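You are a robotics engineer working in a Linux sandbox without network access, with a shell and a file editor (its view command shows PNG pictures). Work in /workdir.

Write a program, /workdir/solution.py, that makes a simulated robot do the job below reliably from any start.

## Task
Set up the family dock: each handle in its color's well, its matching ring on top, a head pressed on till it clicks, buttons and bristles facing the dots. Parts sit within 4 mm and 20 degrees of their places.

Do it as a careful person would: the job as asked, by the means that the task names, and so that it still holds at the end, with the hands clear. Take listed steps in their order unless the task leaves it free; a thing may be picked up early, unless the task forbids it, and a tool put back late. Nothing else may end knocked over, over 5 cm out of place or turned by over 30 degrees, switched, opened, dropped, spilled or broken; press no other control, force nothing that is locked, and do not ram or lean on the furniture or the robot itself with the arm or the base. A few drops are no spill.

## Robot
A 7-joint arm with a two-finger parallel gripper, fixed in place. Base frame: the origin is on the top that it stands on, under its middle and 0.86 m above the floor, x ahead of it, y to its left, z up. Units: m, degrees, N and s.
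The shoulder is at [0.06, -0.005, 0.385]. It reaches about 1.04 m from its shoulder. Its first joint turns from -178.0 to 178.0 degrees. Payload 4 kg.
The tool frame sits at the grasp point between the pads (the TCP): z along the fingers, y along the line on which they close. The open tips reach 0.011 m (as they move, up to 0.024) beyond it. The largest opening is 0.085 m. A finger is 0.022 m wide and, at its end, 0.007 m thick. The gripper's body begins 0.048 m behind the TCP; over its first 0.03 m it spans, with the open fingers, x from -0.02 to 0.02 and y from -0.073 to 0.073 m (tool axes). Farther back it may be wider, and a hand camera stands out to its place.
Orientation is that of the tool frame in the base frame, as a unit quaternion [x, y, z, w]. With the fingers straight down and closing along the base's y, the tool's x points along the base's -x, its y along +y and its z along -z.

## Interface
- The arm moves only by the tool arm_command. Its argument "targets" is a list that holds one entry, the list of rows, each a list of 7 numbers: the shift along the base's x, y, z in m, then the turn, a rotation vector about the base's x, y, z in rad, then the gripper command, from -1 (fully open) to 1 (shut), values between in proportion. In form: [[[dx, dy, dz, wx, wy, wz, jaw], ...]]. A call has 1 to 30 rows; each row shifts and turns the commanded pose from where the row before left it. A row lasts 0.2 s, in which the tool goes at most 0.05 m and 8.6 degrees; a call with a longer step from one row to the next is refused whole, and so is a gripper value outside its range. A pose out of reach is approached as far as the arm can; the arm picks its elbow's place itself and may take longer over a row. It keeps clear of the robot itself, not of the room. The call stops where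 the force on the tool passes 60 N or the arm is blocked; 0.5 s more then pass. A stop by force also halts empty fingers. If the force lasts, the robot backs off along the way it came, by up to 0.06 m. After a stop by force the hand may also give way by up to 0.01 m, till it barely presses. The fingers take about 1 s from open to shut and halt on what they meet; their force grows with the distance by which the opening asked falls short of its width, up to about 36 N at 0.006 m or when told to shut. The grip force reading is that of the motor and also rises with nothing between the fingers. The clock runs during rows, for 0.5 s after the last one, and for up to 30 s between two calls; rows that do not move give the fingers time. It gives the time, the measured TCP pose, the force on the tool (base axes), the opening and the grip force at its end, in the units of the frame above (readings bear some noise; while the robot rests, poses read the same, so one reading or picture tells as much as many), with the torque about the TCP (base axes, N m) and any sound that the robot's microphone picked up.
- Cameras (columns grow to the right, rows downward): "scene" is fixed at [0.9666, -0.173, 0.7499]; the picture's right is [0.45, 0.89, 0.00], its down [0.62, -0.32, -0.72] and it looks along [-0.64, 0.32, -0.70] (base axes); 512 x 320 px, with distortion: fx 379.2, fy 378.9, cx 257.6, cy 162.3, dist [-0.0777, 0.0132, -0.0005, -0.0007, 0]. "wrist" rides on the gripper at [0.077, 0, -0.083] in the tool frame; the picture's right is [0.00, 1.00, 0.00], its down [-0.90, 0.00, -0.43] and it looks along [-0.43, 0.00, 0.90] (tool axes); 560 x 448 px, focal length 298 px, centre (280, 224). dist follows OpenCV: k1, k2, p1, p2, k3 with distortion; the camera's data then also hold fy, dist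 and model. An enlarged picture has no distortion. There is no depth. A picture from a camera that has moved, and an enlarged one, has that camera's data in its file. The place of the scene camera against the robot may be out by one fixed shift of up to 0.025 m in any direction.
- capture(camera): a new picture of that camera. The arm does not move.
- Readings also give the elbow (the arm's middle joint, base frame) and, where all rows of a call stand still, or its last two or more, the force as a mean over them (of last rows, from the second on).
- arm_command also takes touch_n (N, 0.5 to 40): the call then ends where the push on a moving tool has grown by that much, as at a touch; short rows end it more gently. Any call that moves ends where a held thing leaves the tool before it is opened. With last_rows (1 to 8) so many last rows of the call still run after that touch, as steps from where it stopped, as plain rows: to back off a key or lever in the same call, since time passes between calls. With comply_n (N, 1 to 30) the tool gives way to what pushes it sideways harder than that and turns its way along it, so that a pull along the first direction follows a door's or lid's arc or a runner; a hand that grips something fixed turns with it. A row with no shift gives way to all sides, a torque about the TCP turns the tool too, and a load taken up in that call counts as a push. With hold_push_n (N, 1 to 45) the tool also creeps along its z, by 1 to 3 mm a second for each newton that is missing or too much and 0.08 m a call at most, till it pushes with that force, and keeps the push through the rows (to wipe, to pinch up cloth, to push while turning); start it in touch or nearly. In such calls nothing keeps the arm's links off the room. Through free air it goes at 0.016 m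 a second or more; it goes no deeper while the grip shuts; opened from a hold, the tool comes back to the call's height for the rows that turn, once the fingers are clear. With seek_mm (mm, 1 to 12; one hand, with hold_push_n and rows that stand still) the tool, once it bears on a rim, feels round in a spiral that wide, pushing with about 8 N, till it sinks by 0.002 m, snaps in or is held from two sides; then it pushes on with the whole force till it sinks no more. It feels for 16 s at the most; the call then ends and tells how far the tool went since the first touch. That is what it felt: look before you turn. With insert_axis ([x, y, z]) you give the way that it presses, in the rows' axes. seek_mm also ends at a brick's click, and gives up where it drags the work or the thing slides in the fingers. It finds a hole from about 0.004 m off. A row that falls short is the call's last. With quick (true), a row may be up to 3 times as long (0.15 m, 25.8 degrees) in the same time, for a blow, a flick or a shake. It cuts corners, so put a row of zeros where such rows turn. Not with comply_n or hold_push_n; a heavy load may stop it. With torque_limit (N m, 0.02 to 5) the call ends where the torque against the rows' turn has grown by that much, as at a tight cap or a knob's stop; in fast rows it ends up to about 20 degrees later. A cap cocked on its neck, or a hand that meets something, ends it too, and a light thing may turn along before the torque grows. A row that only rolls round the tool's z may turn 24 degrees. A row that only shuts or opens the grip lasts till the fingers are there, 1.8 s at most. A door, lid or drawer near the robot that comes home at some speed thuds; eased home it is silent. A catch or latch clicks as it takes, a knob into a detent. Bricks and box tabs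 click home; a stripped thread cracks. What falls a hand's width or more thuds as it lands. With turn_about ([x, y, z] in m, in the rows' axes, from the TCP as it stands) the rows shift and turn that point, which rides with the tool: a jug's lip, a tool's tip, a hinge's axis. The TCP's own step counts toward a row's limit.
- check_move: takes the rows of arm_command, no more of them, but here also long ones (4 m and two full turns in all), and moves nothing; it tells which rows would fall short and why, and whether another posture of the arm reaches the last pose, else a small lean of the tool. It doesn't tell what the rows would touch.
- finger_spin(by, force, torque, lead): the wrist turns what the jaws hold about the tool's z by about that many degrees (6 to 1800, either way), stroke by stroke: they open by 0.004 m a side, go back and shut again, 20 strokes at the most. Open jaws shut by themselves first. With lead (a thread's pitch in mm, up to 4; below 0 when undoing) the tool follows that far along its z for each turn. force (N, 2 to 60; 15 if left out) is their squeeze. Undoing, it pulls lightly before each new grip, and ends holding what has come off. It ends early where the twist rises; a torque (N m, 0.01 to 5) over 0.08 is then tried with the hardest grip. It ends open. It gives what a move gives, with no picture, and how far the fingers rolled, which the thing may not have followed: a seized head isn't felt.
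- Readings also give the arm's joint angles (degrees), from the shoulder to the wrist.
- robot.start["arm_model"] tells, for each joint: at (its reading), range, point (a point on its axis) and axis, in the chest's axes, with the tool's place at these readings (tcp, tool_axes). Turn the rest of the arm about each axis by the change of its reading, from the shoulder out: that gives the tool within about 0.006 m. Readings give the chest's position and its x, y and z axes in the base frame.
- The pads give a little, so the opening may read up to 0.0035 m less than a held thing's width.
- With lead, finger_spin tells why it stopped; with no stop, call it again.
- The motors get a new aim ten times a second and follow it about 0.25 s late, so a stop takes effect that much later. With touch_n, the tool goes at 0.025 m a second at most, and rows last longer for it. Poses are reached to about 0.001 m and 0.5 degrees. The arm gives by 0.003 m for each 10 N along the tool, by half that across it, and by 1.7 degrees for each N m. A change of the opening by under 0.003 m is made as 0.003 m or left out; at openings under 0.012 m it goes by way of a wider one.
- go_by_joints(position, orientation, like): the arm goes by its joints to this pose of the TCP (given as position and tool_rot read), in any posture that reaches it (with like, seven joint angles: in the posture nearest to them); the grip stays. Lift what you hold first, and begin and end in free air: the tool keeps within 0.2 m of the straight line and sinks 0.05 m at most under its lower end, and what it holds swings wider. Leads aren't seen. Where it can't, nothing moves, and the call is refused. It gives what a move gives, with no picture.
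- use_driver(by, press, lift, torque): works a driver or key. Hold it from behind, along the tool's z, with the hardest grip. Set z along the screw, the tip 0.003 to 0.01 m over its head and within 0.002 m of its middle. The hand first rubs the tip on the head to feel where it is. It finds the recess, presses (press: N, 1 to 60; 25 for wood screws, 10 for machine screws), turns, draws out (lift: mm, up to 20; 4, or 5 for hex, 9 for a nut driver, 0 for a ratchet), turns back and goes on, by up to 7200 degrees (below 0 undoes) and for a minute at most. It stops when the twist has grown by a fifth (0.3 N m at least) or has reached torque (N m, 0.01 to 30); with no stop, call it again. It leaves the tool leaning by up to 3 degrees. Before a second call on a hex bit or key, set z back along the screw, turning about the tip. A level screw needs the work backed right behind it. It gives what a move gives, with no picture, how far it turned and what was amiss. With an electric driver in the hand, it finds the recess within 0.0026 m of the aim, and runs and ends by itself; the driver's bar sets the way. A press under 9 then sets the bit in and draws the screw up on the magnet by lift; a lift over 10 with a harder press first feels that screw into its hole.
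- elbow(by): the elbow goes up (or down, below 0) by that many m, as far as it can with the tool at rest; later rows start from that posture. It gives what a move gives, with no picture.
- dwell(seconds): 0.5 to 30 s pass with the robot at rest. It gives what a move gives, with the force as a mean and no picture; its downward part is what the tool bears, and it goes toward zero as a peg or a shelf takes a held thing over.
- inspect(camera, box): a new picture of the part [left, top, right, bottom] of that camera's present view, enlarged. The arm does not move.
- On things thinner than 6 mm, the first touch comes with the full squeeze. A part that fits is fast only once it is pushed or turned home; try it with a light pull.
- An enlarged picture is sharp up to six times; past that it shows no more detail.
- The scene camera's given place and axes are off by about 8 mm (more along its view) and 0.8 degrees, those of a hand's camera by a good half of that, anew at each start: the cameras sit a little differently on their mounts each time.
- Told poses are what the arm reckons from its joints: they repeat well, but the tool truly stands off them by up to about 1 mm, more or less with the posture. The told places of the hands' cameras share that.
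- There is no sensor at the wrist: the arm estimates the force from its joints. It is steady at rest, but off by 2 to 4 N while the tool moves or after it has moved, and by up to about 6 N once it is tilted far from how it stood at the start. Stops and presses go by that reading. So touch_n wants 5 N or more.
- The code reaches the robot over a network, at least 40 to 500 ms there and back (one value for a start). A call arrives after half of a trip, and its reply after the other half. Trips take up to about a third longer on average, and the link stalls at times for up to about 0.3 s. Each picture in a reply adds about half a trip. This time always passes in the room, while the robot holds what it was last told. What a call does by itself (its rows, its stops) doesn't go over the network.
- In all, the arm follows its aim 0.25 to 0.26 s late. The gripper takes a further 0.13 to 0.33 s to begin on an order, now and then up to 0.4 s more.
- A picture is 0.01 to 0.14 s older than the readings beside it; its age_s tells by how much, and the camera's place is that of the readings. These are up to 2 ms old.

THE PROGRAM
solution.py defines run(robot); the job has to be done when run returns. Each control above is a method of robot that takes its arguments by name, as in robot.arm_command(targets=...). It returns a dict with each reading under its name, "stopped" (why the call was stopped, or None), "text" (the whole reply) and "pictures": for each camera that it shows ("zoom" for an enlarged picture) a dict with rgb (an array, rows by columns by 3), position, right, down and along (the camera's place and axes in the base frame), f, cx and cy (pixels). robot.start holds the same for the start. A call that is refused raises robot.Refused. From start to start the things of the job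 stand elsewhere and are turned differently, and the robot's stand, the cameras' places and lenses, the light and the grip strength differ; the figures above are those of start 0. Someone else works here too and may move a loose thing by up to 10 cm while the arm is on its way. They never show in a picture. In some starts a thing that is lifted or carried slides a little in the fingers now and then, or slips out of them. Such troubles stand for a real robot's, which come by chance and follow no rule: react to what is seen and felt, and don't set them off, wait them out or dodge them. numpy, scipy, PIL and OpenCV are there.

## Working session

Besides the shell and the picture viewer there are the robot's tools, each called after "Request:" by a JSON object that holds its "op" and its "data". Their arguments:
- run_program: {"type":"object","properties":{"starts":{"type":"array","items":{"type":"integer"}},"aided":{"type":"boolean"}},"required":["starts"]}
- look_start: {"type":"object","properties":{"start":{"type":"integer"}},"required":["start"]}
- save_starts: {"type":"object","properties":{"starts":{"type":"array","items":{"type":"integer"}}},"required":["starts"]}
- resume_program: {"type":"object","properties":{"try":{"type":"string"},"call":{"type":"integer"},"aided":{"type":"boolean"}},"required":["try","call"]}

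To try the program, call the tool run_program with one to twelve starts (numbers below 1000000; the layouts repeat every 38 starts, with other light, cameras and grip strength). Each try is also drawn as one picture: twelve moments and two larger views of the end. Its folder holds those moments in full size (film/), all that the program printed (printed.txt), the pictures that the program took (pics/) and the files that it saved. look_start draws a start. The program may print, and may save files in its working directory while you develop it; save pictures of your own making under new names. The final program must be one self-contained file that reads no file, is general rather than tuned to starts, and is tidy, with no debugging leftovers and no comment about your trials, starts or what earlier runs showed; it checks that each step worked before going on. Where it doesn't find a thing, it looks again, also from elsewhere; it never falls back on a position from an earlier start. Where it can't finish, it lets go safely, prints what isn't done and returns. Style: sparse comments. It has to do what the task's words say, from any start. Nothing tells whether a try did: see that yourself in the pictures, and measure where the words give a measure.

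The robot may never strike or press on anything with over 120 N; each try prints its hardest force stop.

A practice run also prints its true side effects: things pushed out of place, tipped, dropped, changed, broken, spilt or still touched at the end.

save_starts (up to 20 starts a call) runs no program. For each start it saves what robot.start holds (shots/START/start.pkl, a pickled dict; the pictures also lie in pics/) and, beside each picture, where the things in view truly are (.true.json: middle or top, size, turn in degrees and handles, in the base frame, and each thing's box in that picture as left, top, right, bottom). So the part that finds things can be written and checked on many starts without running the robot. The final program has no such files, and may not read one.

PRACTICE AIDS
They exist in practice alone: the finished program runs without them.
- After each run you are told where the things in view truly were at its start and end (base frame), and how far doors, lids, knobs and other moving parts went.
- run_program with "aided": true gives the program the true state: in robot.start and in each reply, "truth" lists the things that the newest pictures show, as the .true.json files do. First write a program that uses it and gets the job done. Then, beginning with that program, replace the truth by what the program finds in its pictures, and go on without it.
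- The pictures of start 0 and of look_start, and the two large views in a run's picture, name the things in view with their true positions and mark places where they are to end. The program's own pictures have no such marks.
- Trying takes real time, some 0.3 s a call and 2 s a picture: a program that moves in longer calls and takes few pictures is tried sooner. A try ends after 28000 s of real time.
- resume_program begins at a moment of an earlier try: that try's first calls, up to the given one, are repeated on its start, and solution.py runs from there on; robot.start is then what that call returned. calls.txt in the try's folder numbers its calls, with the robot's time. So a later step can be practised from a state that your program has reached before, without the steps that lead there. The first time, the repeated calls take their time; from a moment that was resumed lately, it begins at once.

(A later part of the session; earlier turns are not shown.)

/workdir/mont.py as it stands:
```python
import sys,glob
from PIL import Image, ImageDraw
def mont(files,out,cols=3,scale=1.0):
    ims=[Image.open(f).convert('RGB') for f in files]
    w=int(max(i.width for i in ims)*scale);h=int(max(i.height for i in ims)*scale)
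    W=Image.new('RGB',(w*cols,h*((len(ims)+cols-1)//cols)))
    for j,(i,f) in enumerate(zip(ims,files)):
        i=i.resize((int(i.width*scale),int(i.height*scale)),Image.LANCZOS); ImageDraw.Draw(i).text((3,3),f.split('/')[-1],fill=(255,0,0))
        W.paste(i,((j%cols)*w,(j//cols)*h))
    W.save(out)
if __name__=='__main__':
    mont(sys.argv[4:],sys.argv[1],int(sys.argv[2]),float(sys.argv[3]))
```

```bash
cd /workdir; ls; cat lib0.py; echo ------; cat ex2.py; echo -----; cat tmp/ba.py; ls runs; ls runs/011_start0/pics
```

```text
ex1.py
ex2.py
lib0.py
mont.py
pics
runs
shots
solution.py
start0
tmp
import numpy as np, cv2, json, time, pickle
from scipy.spatial.transform import Rotation as Rot
np.set_printoptions(suppress=True,precision=4)
def unit(v):
    v=np.asarray(v,float); return v/np.linalg.norm(v)
def jaw(w): return float(np.clip(1-2*w/0.0853,-1,1))
class Arm:
    def __init__(s,robot):
        s.r=robot; s.take(robot.start); s.cp=s.p.copy(); s.cR=s.R.copy(); s.jaw=jaw(robot.start['gripper_width']) if robot.start['grasp_force']<3 else 1.0
        s.K=list(robot.start)+['elbow',"joints allow a turn about the tool's z of",'mean force','truth']
    def take(s,rep):
        s.last=rep
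        s.p=np.array(rep['position'],float); s.R=Rot.from_quat(rep['tool_rot']).as_matrix()
        return rep
    def pr(s,t):
        rep=s.last
        print(t,rep['position'],'cmd',s.cp,'F',rep['wrist_force'],rep['torque'],'w',rep['gripper_width'],rep['grasp_force'],'t',rep['time_s'],rep['stopped'],{k:rep[k] for k in rep if k not in s.K})
    def rows(s,p,R,step=0.04,ang=8.0,jaw=None):
        d=np.asarray(p,float)-s.cp; w=Rot.from_matrix(R@s.cR.T).as_rotvec()
        n=int(max(1,np.ceil(np.linalg.norm(d)/step),np.ceil(np.degrees(np.linalg.norm(w))/ang)))
        j=s.jaw if jaw is None else jaw
        return [[*(d/n),*(w/n),j] for _ in range(n)]
    def send(s,rows,**kw):
        rep=None
        for i in range(0,len(rows),30):
            rep=s.take(s.r.arm_command(targets=[[[float(x) for x in r] for r in rows[i:i+30]]],**kw))
            for r in rows[i:i+30]:
                s.cp=s.cp+r[:3]; s.cR=Rot.from_rotvec(r[3:6]).as_matrix()@s.cR
            if rep['stopped'] or 'hold_push_n' in kw:
                print('STOP',rep['stopped']); s.cp=s.p.copy(); s.cR=s.R.copy(); break
        s.jaw=rows[-1][6]
        return rep
    def go(s,p,R=None,step=0.04,ang=8.0,jaw=None,**kw):
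        return s.send(s.rows(p,s.cR if R is None else R,step,ang,jaw),**kw)
    def grip(s,j): return s.send([[0,0,0,0,0,0,j]])
    def zoom(s,P,k=6):
        R=s.R; c=R@CAMP+s.p; Rc=R@CAMR; d=(np.asarray(P)-c)@Rc; u,v=d[:2]/d[2]*298.5+[280,224]
        w=280/k; h=224/k; u=np.clip(u,w,560-w); v=np.clip(v,h,448-h)
        return s.r.inspect(camera='wrist',box=[int(u-w),int(v-h),int(u+w),int(v+h)])
def down(yaw_deg,pitch_deg=0):
    a=np.radians(yaw_deg); x=np.array([np.cos(a),np.sin(a),0]); z=np.array([0,0,-1.]); y=np.cross(z,x)
    R=np.c_[x,y,z]
    return R@Rot.from_euler('y',pitch_deg,degrees=True).as_matrix()
CAMP=np.array([0.0822,-0.002,-0.090]); CAMZ=unit([-0.43,0,0.9027]); CAMR=np.c_[[0,1,0],np.cross(CAMZ,[0,1,0]),CAMZ]
def view(target,dist,R):
    return np.asarray(target)-R@CAMZ*dist-R@CAMP
def truth(rep,name):
    return [t for t in rep.get('truth',[]) if name in t['name']]
------
Z=np.array([0,0,1.])
HP={'pink':(-170,-45),'blue':(-170,50),'green':(-235,50),'purple':(-235,-45)}
def run(robot):
    A=Arm(robot)
    t=[t for t in robot.start['truth'] if 'handle' in t['name']][0]
    yaw=t['yaw']; B=Rot.from_euler('z',yaw,degrees=True).as_matrix()
    o=np.array([*t['centre'][:2],0])-B@np.array([*HP[t['name'].split()[0]],0])/1e3
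    known={}
    def see(tag,cam='wrist',rep=None):
        r=rep or robot.capture(camera=cam)
        for t in r['truth']:
            if 'yaw' not in t or not any(k in t['name'] for k in ('handle','ring','dock','board')): continue
            n=t['name']; c=np.array(t['centre'])
            if n in known and np.linalg.norm(known[n]['centre']-c)>0.003 and n.split()[0] not in tag:
                print('MOVED',tag,n,(B.T@(np.array(known[n]['centre'])-o)*1e3).round(),'->',(B.T@(c-o)*1e3).round(),t['tilt'],t['yaw']-yaw)
            known[n]=t
        return r
    def rel(tag,name,r):
        ts=truth(r,name)
        if not ts: print(tag,'unseen'); return None
        t=min(ts,key=lambda t:np.linalg.norm(t['centre']-A.p))
        print(tag,name,(A.R.T@(t['centre']-A.p)*1e3).round(),'brd',(B.T@(t['centre']-o)*1e3).round(),'tilt',t['tilt'],'yaw',t['yaw']-yaw,'w',A.last['gripper_width'])
        return t
    def W(x,y,z): return o+B@np.array([x,y,z])/1e3
    see('start',rep=robot.start)
    A.go([*A.p[:2],0.33]); A.go(W(-50,0,330),down(yaw+200+30,0)); A.go(W(-50,0,330),down(yaw+270,0)); see('over')
    wells={c:W(-84+56*i,40.3,0) for i,c in enumerate(HP)}
    for c in HP:
        R=down(yaw+315,0); t=known[c+' brush handle']; H=np.array([*t['centre'][:2],0])
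        A.go(H+0.22*Z,R,jaw=jaw(0.045)); see('hover'); t=known[c+' brush handle']; H=np.array([*t['centre'][:2],0])
        if t['tilt']>5: continue
        A.go(H+0.22*Z,R); A.go(H+0.125*Z,step=0.02); A.grip(1); A.go(H+0.31*Z,step=0.03); rel('lifted',c+' brush',see(c))
        A.go(wells[c]+0.31*Z); A.go(wells[c]+0.175*Z); rel('over',c+' brush',see(c))
        if A.last['gripper_width']>0.01: A.go(wells[c]+0.12*Z,step=0.004,touch_n=8)
        A.grip(jaw(0.04)); A.go(wells[c]+0.22*Z); rel('placed',c+' brush',see(c))
    for c in HP:
        t=known.get(c+' marker ring')
        if not t or t['tilt'] not in (0,180): continue
        G=np.array(t['centre']); b=B.T@(G-o)
        if np.hypot(G[0]-0.06,G[1])>0.72 or (abs(b[0])<0.13 and b[1]>-0.035) or abs(b[0])>0.14 and abs(b[1])>0.03 and b[0]>0: continue
        R=down(yaw+270,0)
        A.go([*G[:2],0.24],R,jaw=jaw(0.036)); see('hover'); t=known[c+' marker ring']
        if np.linalg.norm(t['centre']-G)>0.003: continue
        A.go(G+0.023*Z,step=0.02,touch_n=10); A.grip(1); A.go([*G[:2],0.24]); rel('lifted',c+' marker',see(c))
        A.go(wells[c]+0.24*Z,down(yaw+315,0)); A.go(wells[c]+0.2*Z); rel('over',c+' marker',see(c))
        if A.last['gripper_width']>0.01: A.go(wells[c]+0.16*Z,step=0.004,touch_n=8)
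        A.grip(jaw(0.036)); A.go(wells[c]+0.24*Z); rel('placed',c+' marker',see(c))
    for c,h in zip(HP,[(170,-67),(235,-67),(170,77),(235,77)]):
        D=W(*h,0)
        if np.hypot(D[0]-0.06,D[1])>0.725: continue
        R=down(yaw+300,0)
        A.go(D+0.28*Z,R,jaw=jaw(0.036)); A.go(D+0.16*Z); r=see('hover')
        print('heads',[(B.T@(t['centre']-o)*1e3).round().tolist() for t in truth(r,'head')])
        A.go(D+0.042*Z,step=0.02,touch_n=10); A.grip(1); A.go(D+0.28*Z); rel('lifted','head',see(c))
        A.go(wells[c]+0.28*Z); A.go(wells[c]+0.2*Z); rel('over','head',see(c))
        if A.last['gripper_width']>0.01:
            for i in range(25):
                A.go(A.cp-0.003*Z,step=0.003)
                print('  ',A.last['position'][2],A.last['wrist_force'][2],end='')
                if 'heard' in A.last or A.last['wrist_force'][2]>42 or A.p[2]<0.172: break
            print(A.last.get('heard'))
            A.go([*wells[c][:2],A.p[2]+0.001])
        A.grip(jaw(0.036)); A.go(wells[c]+0.28*Z); rel('placed','head',see(c))
    see('end','scene')
-----
import pickle,numpy as np,cv2
from scipy.spatial.transform import Rotation as Rot
from scipy.optimize import least_squares
log=pickle.load(open('runs/006_start0/cal.pkl','rb'))
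z=np.array([-0.43,0,0.90]);
def Rc(c): 
    U,_,V=np.linalg.svd(np.c_[c['right'],c['down'],c['along']]); return U@V
M=[];T=[]
for l in log:
    Rt=Rot.from_quat(l['last']['tool_rot']).as_matrix(); c=l['wrist']
    M.append(Rt.T@Rc(c)); T.append(Rt.T@(c['position']-np.array(l['last']['position'])))
Mm=Rot.from_matrix(M).mean().as_matrix(); print(Mm.round(4),np.mean(T,0).round(5),np.std(T,0), np.degrees(np.arctan2(-Mm[0,2],Mm[2,2])))
Tm=np.mean(T,0)
def cam(c,x):
    R=Rc(c); Rt=R@Mm.T
    return R@Rot.from_rotvec(x[3:6]).as_matrix(), c['position']+Rt@x[:3]
def proj(c,x,P):
    R,p=cam(c,x); d=(P-p)@R
    return d[:,:2]/d[:,2:]*c['f']*(1+x[6])+[c['cx']+x[7]*c['f'],c['cy']]
def circ(c,r,n=72):
    a=np.linspace(0,2*np.pi,n,endpoint=False); return c+r*np.c_[np.cos(a),np.sin(a),0*a]
def feats(g):
    # g: dock x,y,z,yaw,pitch,well y,dot y
    Rz=Rot.from_euler('z',g[3]).as_matrix()
    return np.array([g[:3]+Rz@[(i-1.5)*g[4],y,0] for y in (g[5],g[6]) for i in range(4)])
x=np.zeros(8); g=np.array([0.48,0.228,0.044,0,0.056,0.007,-0.022])
def measure(c,x,C,r,rng):
    im=cv2.GaussianBlur(c['rgb'].astype(np.float32),(0,0),0.8)
    ch=im-im.mean(2,keepdims=True)
    uv=proj(c,x,circ(C,r)); t=np.roll(uv,-1,0)-np.roll(uv,1,0); n=np.c_[t[:,1],-t[:,0]]; n/=np.linalg.norm(n,axis=1)[:,None]
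    c0=proj(c,x,C[None])[0]
    if ((uv-c0)*n).sum()<0: n=-n
    sh=np.zeros(2)
    if uv.min()<5 or uv[:,0].max()>555 or uv[:,1].max()>443: return None
    def S(q): return cv2.remap(ch,q[...,0].astype(np.float32),q[...,1].astype(np.float32),cv2.INTER_LINEAR)
    if rng>0:
        d=np.mgrid[-rng:rng+1,-rng:rng+1].reshape(2,-1).T
        q=uv[None]+d[:,None]
        a=S(q-2*n);b=S(q+2*n)
        sc=np.linalg.norm((a-b).mean(1),axis=1)
        sh=d[sc.argmax()].astype(float)
    dr=0
    for it in range(3):
        s=np.arange(-3,3.01,0.25)
        q=(uv+sh+dr*n)[:,None]+s[None,:,None]*n[:,None]
        p=S(q); dcol=np.median(p[:,2]-p[:,-3],0); con=np.linalg.norm(dcol)
        v=p@dcol/con; gr=v[:,:-2]-v[:,2:]; k=gr.argmax(1)
        w=np.clip(gr-0.5*gr.max(1,keepdims=True),0,None); off=(w*s[1:-1]).sum(1)/(w.sum(1)+1e-9)
        A=np.c_[n,np.ones(len(n))]
        sol=least_squares(lambda y:A@y-off,np.zeros(3),loss='cauchy',f_scale=0.3)
        sh+=sol.x[:2]; dr+=sol.x[2]
    res=np.median(np.abs(sol.fun))
    if con<15 or res>0.3: return None
    return c0+sh,dr/np.linalg.norm(uv-c0,axis=1).mean()*r+r,con,res
for rng in (22,5,0):
    F=feats(g); obs=[]
    for vi,l in enumerate(log):
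        c=l['zoom']
        for k in range(8):
            m=measure(c,x,F[k],0.018 if k<4 else 0.0075,rng)
            if m: obs.append((vi,k,*m))
    def res(y):
        x=y[:8];g=y[8:]; F=feats(g)
        return np.r_[np.concatenate([proj(log[o[0]]['zoom'],x,F[o[1]][None])[0]-o[2] for o in obs]),(g[5]-0.007)*1e4,x[7]*1e4,x[6]*FW]
    FW=1e4
    s=least_squares(res,np.r_[x,g],loss='cauchy',f_scale=1.0,x_scale=1e-3); x=s.x[:8]; g=s.x[8:]
    print(len(obs),'t',(x[:3]*1e3).round(2),'r',np.degrees(x[3:6]).round(3),x[6:],'g',(g*1e3).round(2),'rms',np.sqrt(np.mean(s.fun**2)))
r=s.fun[:-3].reshape(-1,2)
for vi in range(len(log)):
    k=[i for i,o in enumerate(obs) if o[0]==vi]
    print(vi,len(k),r[k].mean(0).round(2),r[k].std(0).round(2))
print(np.median([o[3] for o in obs if o[1]<4]),np.median([o[3] for o in obs if o[1]>=4]))
FW=0
s=least_squares(res,np.r_[x,g],loss='cauchy',f_scale=1.0,x_scale=1e-3); x=s.x[:8]; g=s.x[8:]
print(len(obs),'t',(x[:3]*1e3).round(2),'r',np.degrees(x[3:6]).round(3),x[6:],'g',(g*1e3).round(2),'rms',np.sqrt(np.mean(s.fun**2)))
002_start1
004_start0
005_start0
006_start0
007_start0
008_start0
009_start0
010_start13
010_start21
010_start23
010_start24
010_start25
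010_start27
010_start3
010_start33
010_start35
010_start36
010_start7
010_start8
011_start0
000_scene.json
000_scene.png
000_wrist.json
000_wrist.png
001_zoom.json
001_zoom.png
006_zoom.json
006_zoom.png
007_wrist.json
007_wrist.png
011_zoom.json
011_zoom.png
012_wrist.json
012_wrist.png
016_zoom.json
016_zoom.png
017_wrist.json
017_wrist.png
021_zoom.json
021_zoom.png
022_wrist.json
022_wrist.png
026_wrist.json
026_wrist.png
030_wrist.json
030_wrist.png
033_wrist.json
033_wrist.png
```

View /workdir/start0/pics/000_scene.png

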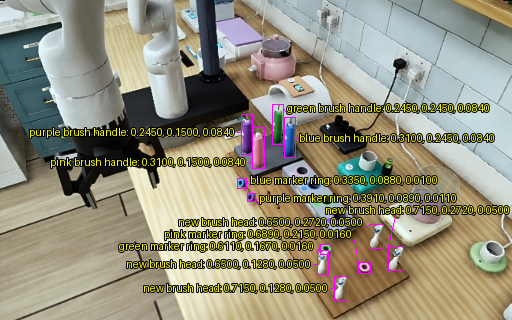

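```bash
cd /workdir; python3 mont.py tmp/m1.png 2 1.0 runs/011_start0/pics/{006,011,016,021}_zoom.png; python3 mont.py tmp/m2.png 3 1.0 runs/011_start0/pics/{026,030,033}_wrist.png; cat ex1.py; cat tmp/lay.py; python3 tmp/lay.py | head -60
```

```text
def run(robot):
    A=Arm(robot); Z=np.array([0,0,1.])
    c=robot.start['pictures']['scene']
    try:
        r=robot.inspect(camera='wrist',box=[0,0,560,448]); print(r['text'],r['pictures']['zoom']['f'])
    except robot.Refused as e: print(e)
    P=np.array([0.62,-0.02,0.30])
    R=down(-25,0)
    r=robot.go_by_joints(position=P.tolist(),orientation=Rot.from_matrix(R).as_quat().tolist(),like=[0,45,0,70,0,65,0]); print(r['text'])
    A.take(r); A.cp=A.p.copy(); A.cR=A.R.copy()
    log=[]
    def snap():
        d=A.p-A.R[:,2]*0.09-c['position']; u=c['cx']+c['f']*(d@c['right'])/(d@c['along']); v=c['cy']+c['f']*(d@c['down'])/(d@c['along'])
        u=np.clip(u,160,352); v=np.clip(v,100,220)
        z=robot.inspect(camera='scene',box=[int(u-160),int(v-100),int(u+160),int(v+100)])['pictures']['zoom']
        w=robot.capture(camera='wrist')['pictures']['wrist']
        log.append((A.p.copy(),A.R.copy(),A.last['gripper_width'],z,w)); A.pr('')
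    a=np.array(c['along']); ri=np.array(c['right']); dn=np.array(c['down'])
    P=c['position']+a*0.45+dn*0.07
    for x,w in ((-a,0.016),(-a,0.045),(ri,0.016),(-ri,0.085)):
        z=unit(dn*np.cos(0.4)+a*np.sin(0.4)) if abs(x@a)<0.5 else dn
        z=unit([0,0,-1]+0.5*dn); x=unit(x-z*(x@z)); R=np.c_[x,np.cross(z,x),z]
        r=robot.go_by_joints(position=P.tolist(),orientation=Rot.from_matrix(R).as_quat().tolist(),like=[0,45,0,70,0,65,0])
        A.take(r); A.cp=A.p.copy(); A.cR=A.R.copy(); A.grip(jaw(w)); snap()
    for t,d in (([0.45,0.22,0],0.55),([0.2,0.22,0],0.5),([0.6,0.3,0],0.45)):
        R=down(-70,15); P=view(t,d,R)
        r=robot.go_by_joints(position=P.tolist(),orientation=Rot.from_matrix(R).as_quat().tolist(),like=[20,45,0,70,0,65,-90])
        A.take(r); A.cp=A.p.copy(); A.cR=A.R.copy(); A.grip(1)
        log.append((A.p.copy(),A.R.copy(),0,None,robot.capture(camera='wrist')['pictures']['wrist'])); A.pr('')
    pickle.dump(log,open('hand.pkl','wb'))
    r=A.send([[0.05,0,0,0,0,0,1]]*12); print(r['text'])
    r=A.send([[-0.02,0,0,0,0,0,1]]); print(r['position'])
import json,pickle,numpy as np
for s in range(40):
    L=[]
    for c in ('scene','wrist'):
        for t in json.load(open(f'shots/{s}/pics/000_{c}.true.json'))['things']:
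            if 'yaw' not in t:
                if s<4: print(t)
                continue
            if not any(t['name']==u['name'] and t['centre']==u['centre'] for u in L): L.append(t)
    d=pickle.load(open(f'shots/{s}/start.pkl','rb'))
    hs=[t for t in L if 'handle' in t['name']]
    b=[t for t in L if 'board' in t['name']]
    yaw=hs[0]['yaw']; a=np.radians(yaw)
    R=np.array([[np.cos(a),-np.sin(a)],[np.sin(a),np.cos(a)]])
    if b: o=np.array(b[0]['centre'][:2])
    else:
        p=[t for t in hs if 'pink' in t['name']][0]; o=np.array(p['centre'][:2])-R@np.array([-0.17,-0.045])
    out=[]
    sig=[]
    for t in L:
        if 'board' in t['name']: continue
        p=R.T@(np.array(t['centre'][:2])-o)
        if 'ring' in t['name']:
            out.append(f"{t['name'][:2]}({p[0]*1e3:.0f},{p[1]*1e3:.0f},{t['centre'][2]*1e3:.0f},t{t['tilt']})")
        else:
            ref={'pi':[(-170,-45)],'bl':[(-170,50)],'gr':[(-235,50)],'pu':[(-235,-45)],'ne':[(170,-67),(235,-67),(170,77),(235,77)],'fa':[(0,33)]}.get(t['name'][:2],[(0,0)])
            e=min(np.hypot(p[0]*1e3-r[0],p[1]*1e3-r[1]) for r in ref)
            if e>2 or abs(t['yaw']-yaw)>1: sig.append((t['name'],(p*1e3).round(),t['yaw']-yaw))
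    print(s,'yaw',yaw,'o',o.round(3),'tcp',np.round(d['position'],2),' '.join(out),sig)
0 yaw 0.0 o [0.48  0.195] tcp [ 0.53 -0.19  0.32] pi(209,20,16,t0) bl(-145,-107,10,t49) gr(131,-28,16,t0) pu(-89,-106,11,t53) []
1 yaw 45.0 o [0.166 0.513] tcp [0.33 0.41 0.34] pi(-25,-106,11,t53) bl(196,-8,16,t0) gr(76,-37,16,t0) pu(68,96,16,t0) []
{'name': 'shaker start key', 'centre': [0.385, 0.41, 0.035], 'moves': 'slides', 'axis': [0.0, 0.0, -1.0], 'now': -0.0, 'shut_open': [0.0, 0.003], 'box': [315, 143, 324, 149]}
{'name': 'shaker cradle', 'centre': [0.402, 0.455, 0.049], 'moves': 'turns', 'axis': [0.0, 1.0, 0.0], 'pivot': [0.402, 0.455, 0.037], 'now': -0.0, 'shut_open': [0.0, 8.0], 'box': [327, 124, 347, 145]}
{'name': 'charger switch', 'centre': [0.21, 0.465, 0.027], 'handles': [[0.21, 0.463, 0.03]], 'moves': 'turns', 'axis': [-1.0, 0.0, 0.0], 'pivot': [0.21, 0.468, 0.02], 'now': -0.0, 'shut_open': [0.0, 50.0]}
{'name': 'shaker start key', 'centre': [0.385, 0.41, 0.035], 'moves': 'slides', 'axis': [0.0, 0.0, -1.0], 'now': -0.0, 'shut_open': [0.0, 0.003], 'box': [329, 220, 345, 235]}
{'name': 'shaker cradle', 'centre': [0.402, 0.455, 0.049], 'moves': 'turns', 'axis': [0.0, 1.0, 0.0], 'pivot': [0.402, 0.455, 0.037], 'now': -0.0, 'shut_open': [0.0, 8.0], 'box': [355, 225, 395, 267]}
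{'name': 'charger switch', 'centre': [0.21, 0.465, 0.027], 'handles': [[0.21, 0.463, 0.03]], 'moves': 'turns', 'axis': [-1.0, 0.0, 0.0], 'pivot': [0.21, 0.468, 0.02], 'now': -0.0, 'shut_open': [0.0, 50.0], 'box': [394, 71, 404, 84]}
2 yaw 0.0 o [0.43  0.245] tcp [0.29 0.34 0.31] pi(250,7,16,t0) bl(-162,112,4,t0) gr(54,111,4,t0) pu(-266,114,4,t0) []
3 yaw 0.0 o [0.48  0.245] tcp [0.54 0.03 0.3 ] pi(165,-9,16,t0) bl(-83,-80,16,t0) gr(111,-79,16,t0) []
4 yaw 0.0 o [0.53  0.195] tcp [0.23 0.38 0.36] pi(148,-11,16,t0) bl(-76,-120,4,t0) gr(282,-105,4,t0) pu(-214,-124,4,t180) [('battery charger plug', array([-200.,  431.]), 0.0), ('brush washer plug', array([-140.,  431.]), 0.0), ('nail lamp', array([-390.,  188.]), 0.0)]
5 yaw 45.0 o [0.166 0.513] tcp [0.26 0.41 0.29] bl(216,-11,16,t0) gr(-80,-63,16,t0) pu(163,-3,16,t0) []
6 yaw 0.0 o [0.48  0.245] tcp [0.29 0.31 0.33] pi(60,-105,12,t58) bl(287,65,4,t0) gr(12,-111,4,t0) pu(-9,-50,16,t0) []
7 yaw 0.0 o [0.48  0.245] tcp [ 0.58 -0.    0.28] pi(220,5,16,t0) bl(27,-30,16,t0) gr(-108,-62,16,t0) []
8 yaw 0.0 o [0.48  0.245] tcp [0.38 0.26 0.34] pi(-23,-28,16,t0) bl(-158,95,16,t0) gr(-2,113,4,t0) pu(-121,-28,16,t0) []
9 yaw 45.0 o [0.201 0.477] tcp [-0.    0.45  0.32] pi(-220,-109,10,t90) bl(287,8,4,t180) gr(-174,114,4,t0) pu(130,-89,16,t0) [('brush washer plug', array([-140.,  432.]), 0.0)]
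10 yaw 45.0 o [0.201 0.477] tcp [-0.14  0.44  0.3 ] pi(-125,118,4,t180) bl(102,-32,16,t0) gr(-50,-85,16,t0) pu(5,99,16,t0) [('battery charger plug', array([-200.,  432.]), 0.0), ('brush washer plug', array([-140.,  432.]), 0.0)]
11 yaw 0.0 o [0.53  0.195] tcp [ 0.53 -0.1   0.35] pi(250,-21,16,t0) bl(181,32,16,t0) gr(-218,-106,11,t53) pu(113,-113,4,t0) []
12 yaw 45.0 o [0.236 0.513] tcp [-0.04  0.47  0.36] pi(-85,-97,16,t0) bl(130,-113,4,t0) gr(73,-111,10,t90) pu(219,-106,12,t58) [('battery charger plug', array([-200.,  431.]), 0.0), ('brush washer plug', array([-140.,  431.]), 0.0)]
13 yaw 0.0 o [0.43  0.245] tcp [0.54 0.03 0.3 ] pi(83,-113,4,t0) bl(168,-12,16,t0) gr(267,-24,16,t0) pu(-102,112,4,t0) []
14 yaw 0.0 o [0.53  0.195] tcp [0.39 0.37 0.31] pi(1,-83,16,t0) bl(123,-64,16,t0) gr(-57,-69,16,t0) pu(173,21,16,t0) [('brush washer plug', array([-140.,  431.]), 0.0), ('battery charger plug', array([-200.,  431.]), 0.0)]
15 yaw 0.0 o [0.53  0.195] tcp [ 0.49 -0.24  0.34] pi(65,110,10,t90) bl(21,-114,4,t0) gr(-28,93,16,t0) pu(-30,-85,16,t0) []
16 yaw 0.0 o [0.48  0.245] tcp [0.16 0.43 0.34] pi(254,1,16,t0) bl(-132,-114,4,t0) gr(260,-114,4,t0) pu(176,14,16,t0) [('battery charger plug', array([-200.,  432.]), 0.0), ('nail lamp', array([-390.,  188.]), 0.0)]
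17 yaw 45.0 o [0.166 0.513] tcp [0.15 0.43 0.37] pi(73,-77,16,t0) bl(-8,-114,4,t0) gr(-80,117,4,t0) pu(-32,121,4,t0) []
18 yaw 45.0 o [0.166 0.513] tcp [-0.12  0.45  0.32] pi(-185,176,4,t0) bl(229,3,16,t0) gr(-76,-30,16,t0) pu(-173,-114,4,t0) [('battery charger plug', array([-200.,  431.]), 0.0), ('nail lamp', array([-391.,  187.]), 0.0)]
19 yaw 45.0 o [0.166 0.513] tcp [0.12 0.46 0.26] pi(187,-28,16,t0) bl(216,19,16,t0) gr(-31,-96,16,t0) pu(-120,98,16,t0) []
20 yaw 0.0 o [0.48  0.245] tcp [0.15 0.44 0.35] pi(-126,-115,4,t0) bl(-193,121,4,t0) gr(188,21,16,t0) pu(77,111,10,t90) [('battery charger plug', array([-200.,  432.]), 0.0), ('nail lamp', array([-390.,  188.]), 0.0)]
21 yaw 0.0 o [0.48  0.245] tcp [ 0.55 -0.18  0.29] pi(-67,-38,16,t0) bl(150,24,16,t0) gr(231,21,16,t0) pu(-151,108,10,t90) []
22 yaw 0.0 o [0.48  0.245] tcp [ 0.48 -0.05  0.37] pi(158,18,16,t0) bl(233,-12,16,t0) gr(156,114,4,t0) pu(-263,106,11,t63) []
23 yaw 0.0 o [0.48  0.245] tcp [ 0.52 -0.05  0.32] pi(-39,120,4,t180) bl(-194,-96,16,t0) gr(295,-53,4,t180) pu(-94,-86,16,t0) []
24 yaw 0.0 o [0.48  0.245] tcp [0.46 0.   0.36] pi(254,37,16,t0) bl(-216,-94,16,t0) gr(3,-98,16,t0) pu(-97,-36,16,t0) []
25 yaw 0.0 o [0.48  0.245] tcp [0.54 0.06 0.32] pi(233,27,16,t0) bl(128,-79,16,t0) gr(30,95,16,t0) pu(-164,99,16,t0) []
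26 yaw 0.0 o [0.48  0.245] tcp [0.14 0.4  0.27] pi(151,38,16,t0) bl(41,95,16,t0) gr(-285,-37,4,t0) pu(-224,-106,11,t51) [('nail lamp', array([-390.,  188.]), 0.0), ('battery charger plug', array([-200.,  431.]), 0.0)]
27 yaw 45.0 o [0.166 0.513] tcp [0.14 0.48 0.32] pi(113,-42,16,t0) bl(237,-28,16,t0) gr(-58,-48,16,t0) pu(-125,-47,16,t0) []
28 yaw 0.0 o [0.48  0.245] tcp [0.2  0.47 0.27] pi(74,-113,4,t0) bl(32,-37,16,t0) gr(-204,-106,11,t61) pu(-230,99,16,t0) [('battery charger plug', array([-200.,  432.]), 0.0), ('brush washer plug', array([-140.,  432.]), 0.0)]
29 yaw 0.0 o [0.43  0.245] tcp [ 0.52 -0.15  0.37] pi(58,-66,16,t0) bl(277,-54,11,t50) gr(-34,127,4,t180) pu(40,-112,4,t0) []
30 yaw 45.0 o [0.201 0.477] tcp [-0.    0.46  0.31] pi(202,-116,4,t0) bl(-12,94,16,t0) gr(-53,-74,16,t0) pu(-285,12,4,t0) [('battery charger', array([-180.,  248.]), 0.0)]
31 yaw 0.0 o [0.48  0.245] tcp [0.41 0.36 0.33] pi(-128,106,11,t52) bl(234,11,16,t0) gr(-232,99,16,t0) pu(-252,-112,4,t0) [('rechargeable battery', array([ 16., 241.]), 90.0)]
32 yaw 0.0 o [0.48  0.245] tcp [0.18 0.4  0.29] pi(-208,-105,12,t58) bl(-125,-99,16,t0) gr(101,113,4,t0) pu(154,33,16,t0) [('nail lamp', array([-390.,  188.]), 0.0), ('battery charger plug', array([-200.,  432.]), 0.0)]
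33 yaw -90.0 o [ 0.245 -0.43 ] tcp [-0.09 -0.42  0.27] pi(76,-90,16,t0) bl(-197,-160,4,t0) gr(-106,-124,4,t180) pu(34,113,4,t0) []
34 yaw 45.0 o [0.166 0.513] tcp [-0.01  0.5   0.28] pi(268,26,16,t0) bl(217,-15,16,t0) gr(65,-112,4,t0) pu(108,96,16,t0) []
35 yaw 45.0 o [0.166 0.513] tcp [0.14 0.44 0.32] pi(96,-115,4,t0) bl(146,30,16,t0) gr(102,-47,16,t0) pu(-267,-92,16,t0) []
36 yaw 0.0 o [0.48  0.245] tcp [0.31 0.42 0.33] pi(-72,114,4,t0) bl(197,2,16,t0) gr(-130,-92,16,t0) pu(249,15,16,t0) [('brush washer plug', array([-140.,  432.]), 0.0), ('battery charger plug', array([-200.,  432.]), 0.0)]
37 yaw 0.0 o [0.53  0.195] tcp [0.32 0.33 0.35] pi(-35,-34,16,t0) bl(40,-111,4,t0) gr(94,-35,16,t0) pu(-48,113,4,t0) [('battery charger plug', array([-200.,  432.]), 0.0), ('brush washer plug', array([-140.,  432.]), 0.0)]
38 yaw 0.0 o [0.48  0.195] tcp [0.3  0.37 0.33] pi(209,20,16,t0) bl(-145,-107,10,t49) gr(131,-28,16,t0) pu(-89,-106,11,t53) [('battery charger plug', array([-200.,  431.]), 0.0), ('brush washer plug', array([-140.,  431.]), 0.0)]
39 yaw 45.0 o [0.166 0.513] tcp [0.23 0.46 0.32] pi(-25,-106,11,t53) bl(196,-8,16,t0) gr(76,-37,16,t0) pu(68,96,16,t0) []
```

View /workdir/tmp/m1.png

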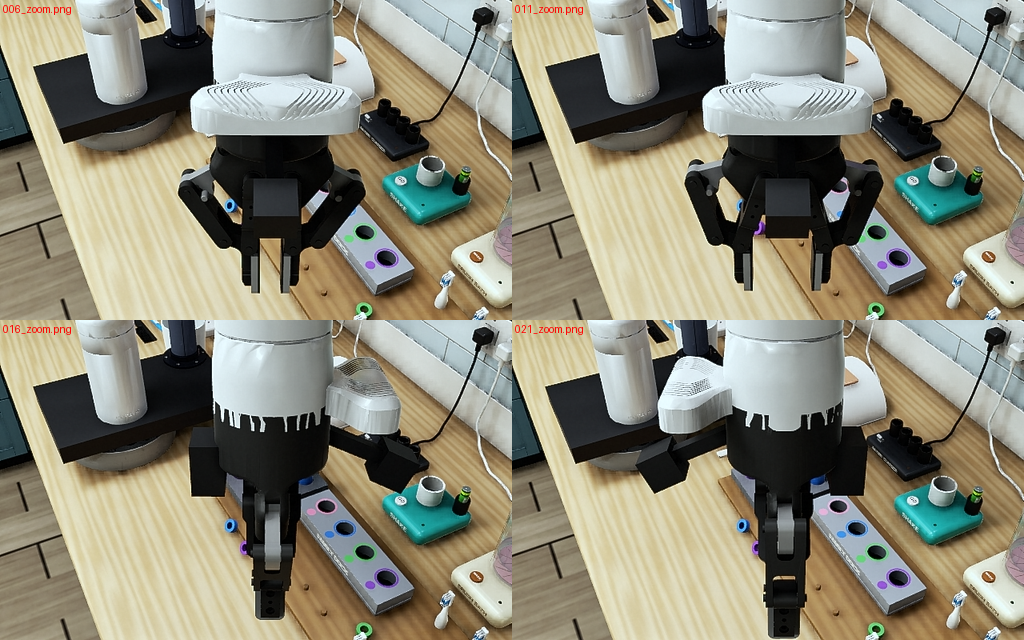

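View /workdir/tmp/m2.png

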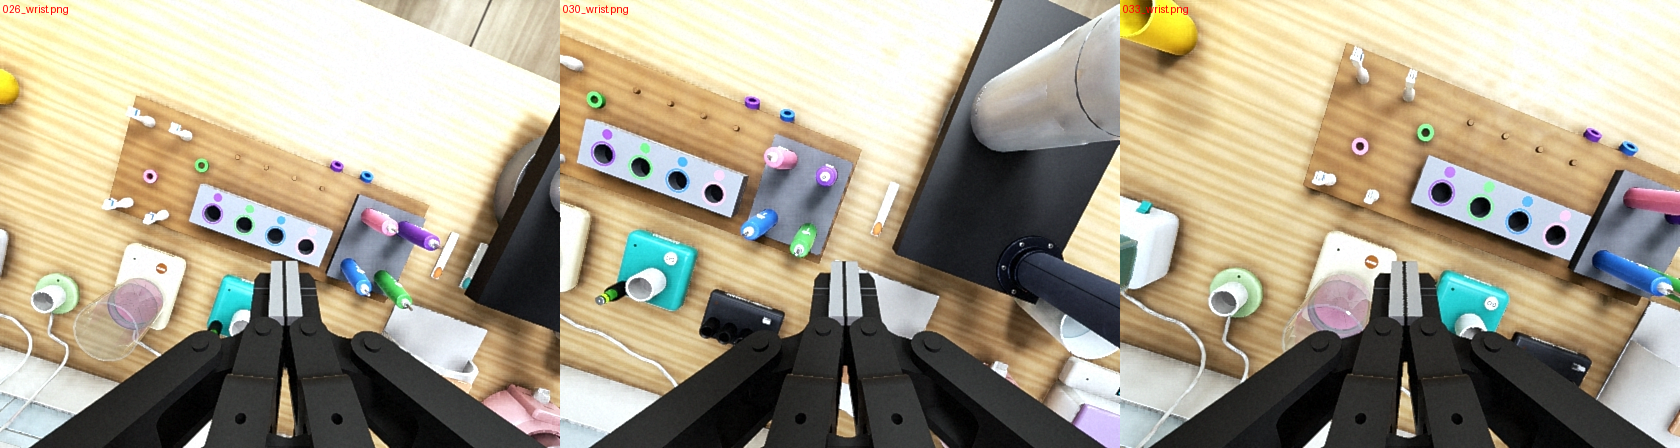

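```bash
cd /workdir; cat > tmp/hand.py <<'E'
import pickle,numpy as np,cv2
log=pickle.load(open('runs/011_start0/hand.pkl','rb'))
out=[]
for i,(p,R,w,z,wr) in enumerate(log[:4]):
    Rc=np.c_[z['right'],z['down'],z['along']]
    # rectify on tool plane
    s=3; H=np.mgrid[-240:40:1/s,-120:120:1/s]
    if i<2: P=np.stack([0*H[0]+(0 if i==1 else 60),H[1],H[0]],-1)
    else: P=np.stack([H[1],0*H[0],H[0]],-1)
    d=((P/1e3)@R.T+p-z['position'])@Rc
    uv=(d[...,:2]/d[...,2:]*z['f']+[z['cx'],z['cy']]).astype(np.float32)
    im=cv2.remap(z['rgb'],uv[...,0],uv[...,1],cv2.INTER_CUBIC)
    im=(255*(im/255.)**0.6).astype(np.uint8)
    for k in range(-240,40,20):
        cv2.line(im,(0,(k+240)*s),(240*s,(k+240)*s),(255,0,0),1); cv2.putText(im,str(k),(0,(k+240)*s),0,0.45,(255,255,0),1)
    for k in range(-120,120,20):
        cv2.line(im,((k+120)*s,0),((k+120)*s,280*s),(255,0,0),1); cv2.putText(im,str(k),((k+120)*s,12),0,0.45,(255,255,0),1)
    out.append(im); print(w)
cv2.imwrite('tmp/h.png',np.hstack([out[1],out[2]])[...,::-1])
out=[]
for (p,R,w,z,c) in log[4:6]:
    Rc=np.c_[c['right'],c['down'],c['along']]
    print(c['position'])
    def ray(u,v,zz):
        d=Rc@[(u-280)/298.5,(v-224)/298.5,1]; return (c['position']+d*(zz-c['position'][2])/d[2]).round(3)
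    out.append(ray)
for zz in (0.06,0.08,0.1,0.12): print(zz,out[0](467,295,zz),out[1](335,252,zz),out[1](432,0,zz),out[1](452,265,zz))
E
python3 tmp/hand.py; python3 -c "
import pickle
d=pickle.load(open('shots/0/start.pkl','rb'))
print(d.keys()); print(d['arm_model']); print(d['text'])
for s in (1,9,33,4,2):
    d=pickle.load(open(f'shots/{s}/start.pkl','rb')); print(s,[ (k,d[k]) for k in d if 'chest' in k])
"
```

```text
0.0156
0.0448
0.0156
0.0847
[0.4813 0.1273 0.5321]
[0.2282 0.1366 0.4832]
0.06 [-0.099  0.214  0.06 ] [0.112 0.22  0.06 ] [ 0.121 -0.128  0.06 ] [-0.057  0.179  0.06 ]
0.08 [-0.084  0.21   0.08 ] [0.118 0.216 0.08 ] [ 0.126 -0.116  0.08 ] [-0.044  0.177  0.08 ]
0.1 [-0.068  0.206  0.1  ] [0.123 0.212 0.1  ] [ 0.131 -0.103  0.1  ] [-0.03   0.175  0.1  ]
0.12 [-0.053  0.203  0.12 ] [0.129 0.208 0.12 ] [ 0.136 -0.091  0.12 ] [-0.017  0.173  0.12 ]
dict_keys(['stopped', 'text', 'time_s', 'position', 'tool_rot', 'wrist_force', 'torque', 'gripper_width', 'grasp_force', 'joint angles', 'elbow', 'chest position', 'chest axes', 'pictures', 'arm_model'])
{'at': [0.31, 34.42, 38.69, 81.39, -21.87, 71.73, -139.63], 'range': [[-175.0, 175.0], [-126.0, 126.0], [-175.0, 175.0], [2.0, 145.0], [-175.0, 175.0], [-117.0, 117.0], [-175.0, 175.0]], 'point': [[0.06, 0.0, -0.1283], [0.06, -0.0054, 0.0], [0.179, -0.0111, 0.1736], [0.3012, -0.0055, 0.3449], [0.4555, -0.1285, 0.2774], [0.5323, -0.1934, 0.2443], [0.5326, -0.1933, 0.0769]], 'axis': [[0.0, 0.0, 1.0], [-0.0054, 1.0, 0.0], [-0.5653, -0.0031, -0.8249], [0.5114, 0.7833, -0.3534], [-0.7246, 0.6142, 0.3127], [0.6467, 0.7627, 0.0005], [-0.001, 0.0002, 1.0]], 'slides': [False, False, False, False, False, False, False], 'tcp': [0.5327, -0.1934, -0.0652], 'tool_axes': [[-1.0, -0.0012, -0.001], [-0.0012, 1.0, -0.0002], [0.001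, -0.0002, -1.0]]}
time_s: 0.0
position: [0.5328, -0.1929, 0.3197]
tool_rot: [-0.001, 1.0, 0.0, 0.001]
wrist_force: [-0.1, -0.1, 0.0]
torque: [0.02, 0.0, 0.0]
gripper_width: 0.0851
grasp_force: 0.1
joint angles: [0.3, 34.4, 38.7, 81.4, -21.9, 71.7, -139.6]
elbow: [0.3008, -0.0051, 0.7301]
chest position: [0.0, 0.0001, 0.3847]
chest axes: [[1.0, 0.0004, 0.0], [-0.0004, 1.0, 0.0], [0.0, 0.0, 1.0]]
1 [('chest position', [-0.0, -0.0, 0.3846]), ('chest axes', [[1.0, 0.0, 0.0], [0.0, 1.0, 0.0], [0.0, 0.0, 1.0]])]
9 [('chest position', [-0.0, -0.0001, 0.3847]), ('chest axes', [[1.0, 0.0, 0.0], [0.0, 1.0, 0.0], [0.0, 0.0, 1.0]])]
33 [('chest position', [-0.0001, -0.0001, 0.3849]), ('chest axes', [[1.0, 0.0, 0.0], [0.0, 1.0, 0.0], [0.0, 0.0, 1.0]])]
4 [('chest position', [-0.0001, 0.0, 0.3847]), ('chest axes', [[1.0, 0.0, 0.0], [0.0, 1.0, 0.0], [0.0, 0.0, 1.0]])]
2 [('chest position', [0.0001, 0.0001, 0.3848]), ('chest axes', [[1.0, 0.0, 0.0], [0.0, 1.0, 0.0], [0.0, 0.0, 1.0]])]
```

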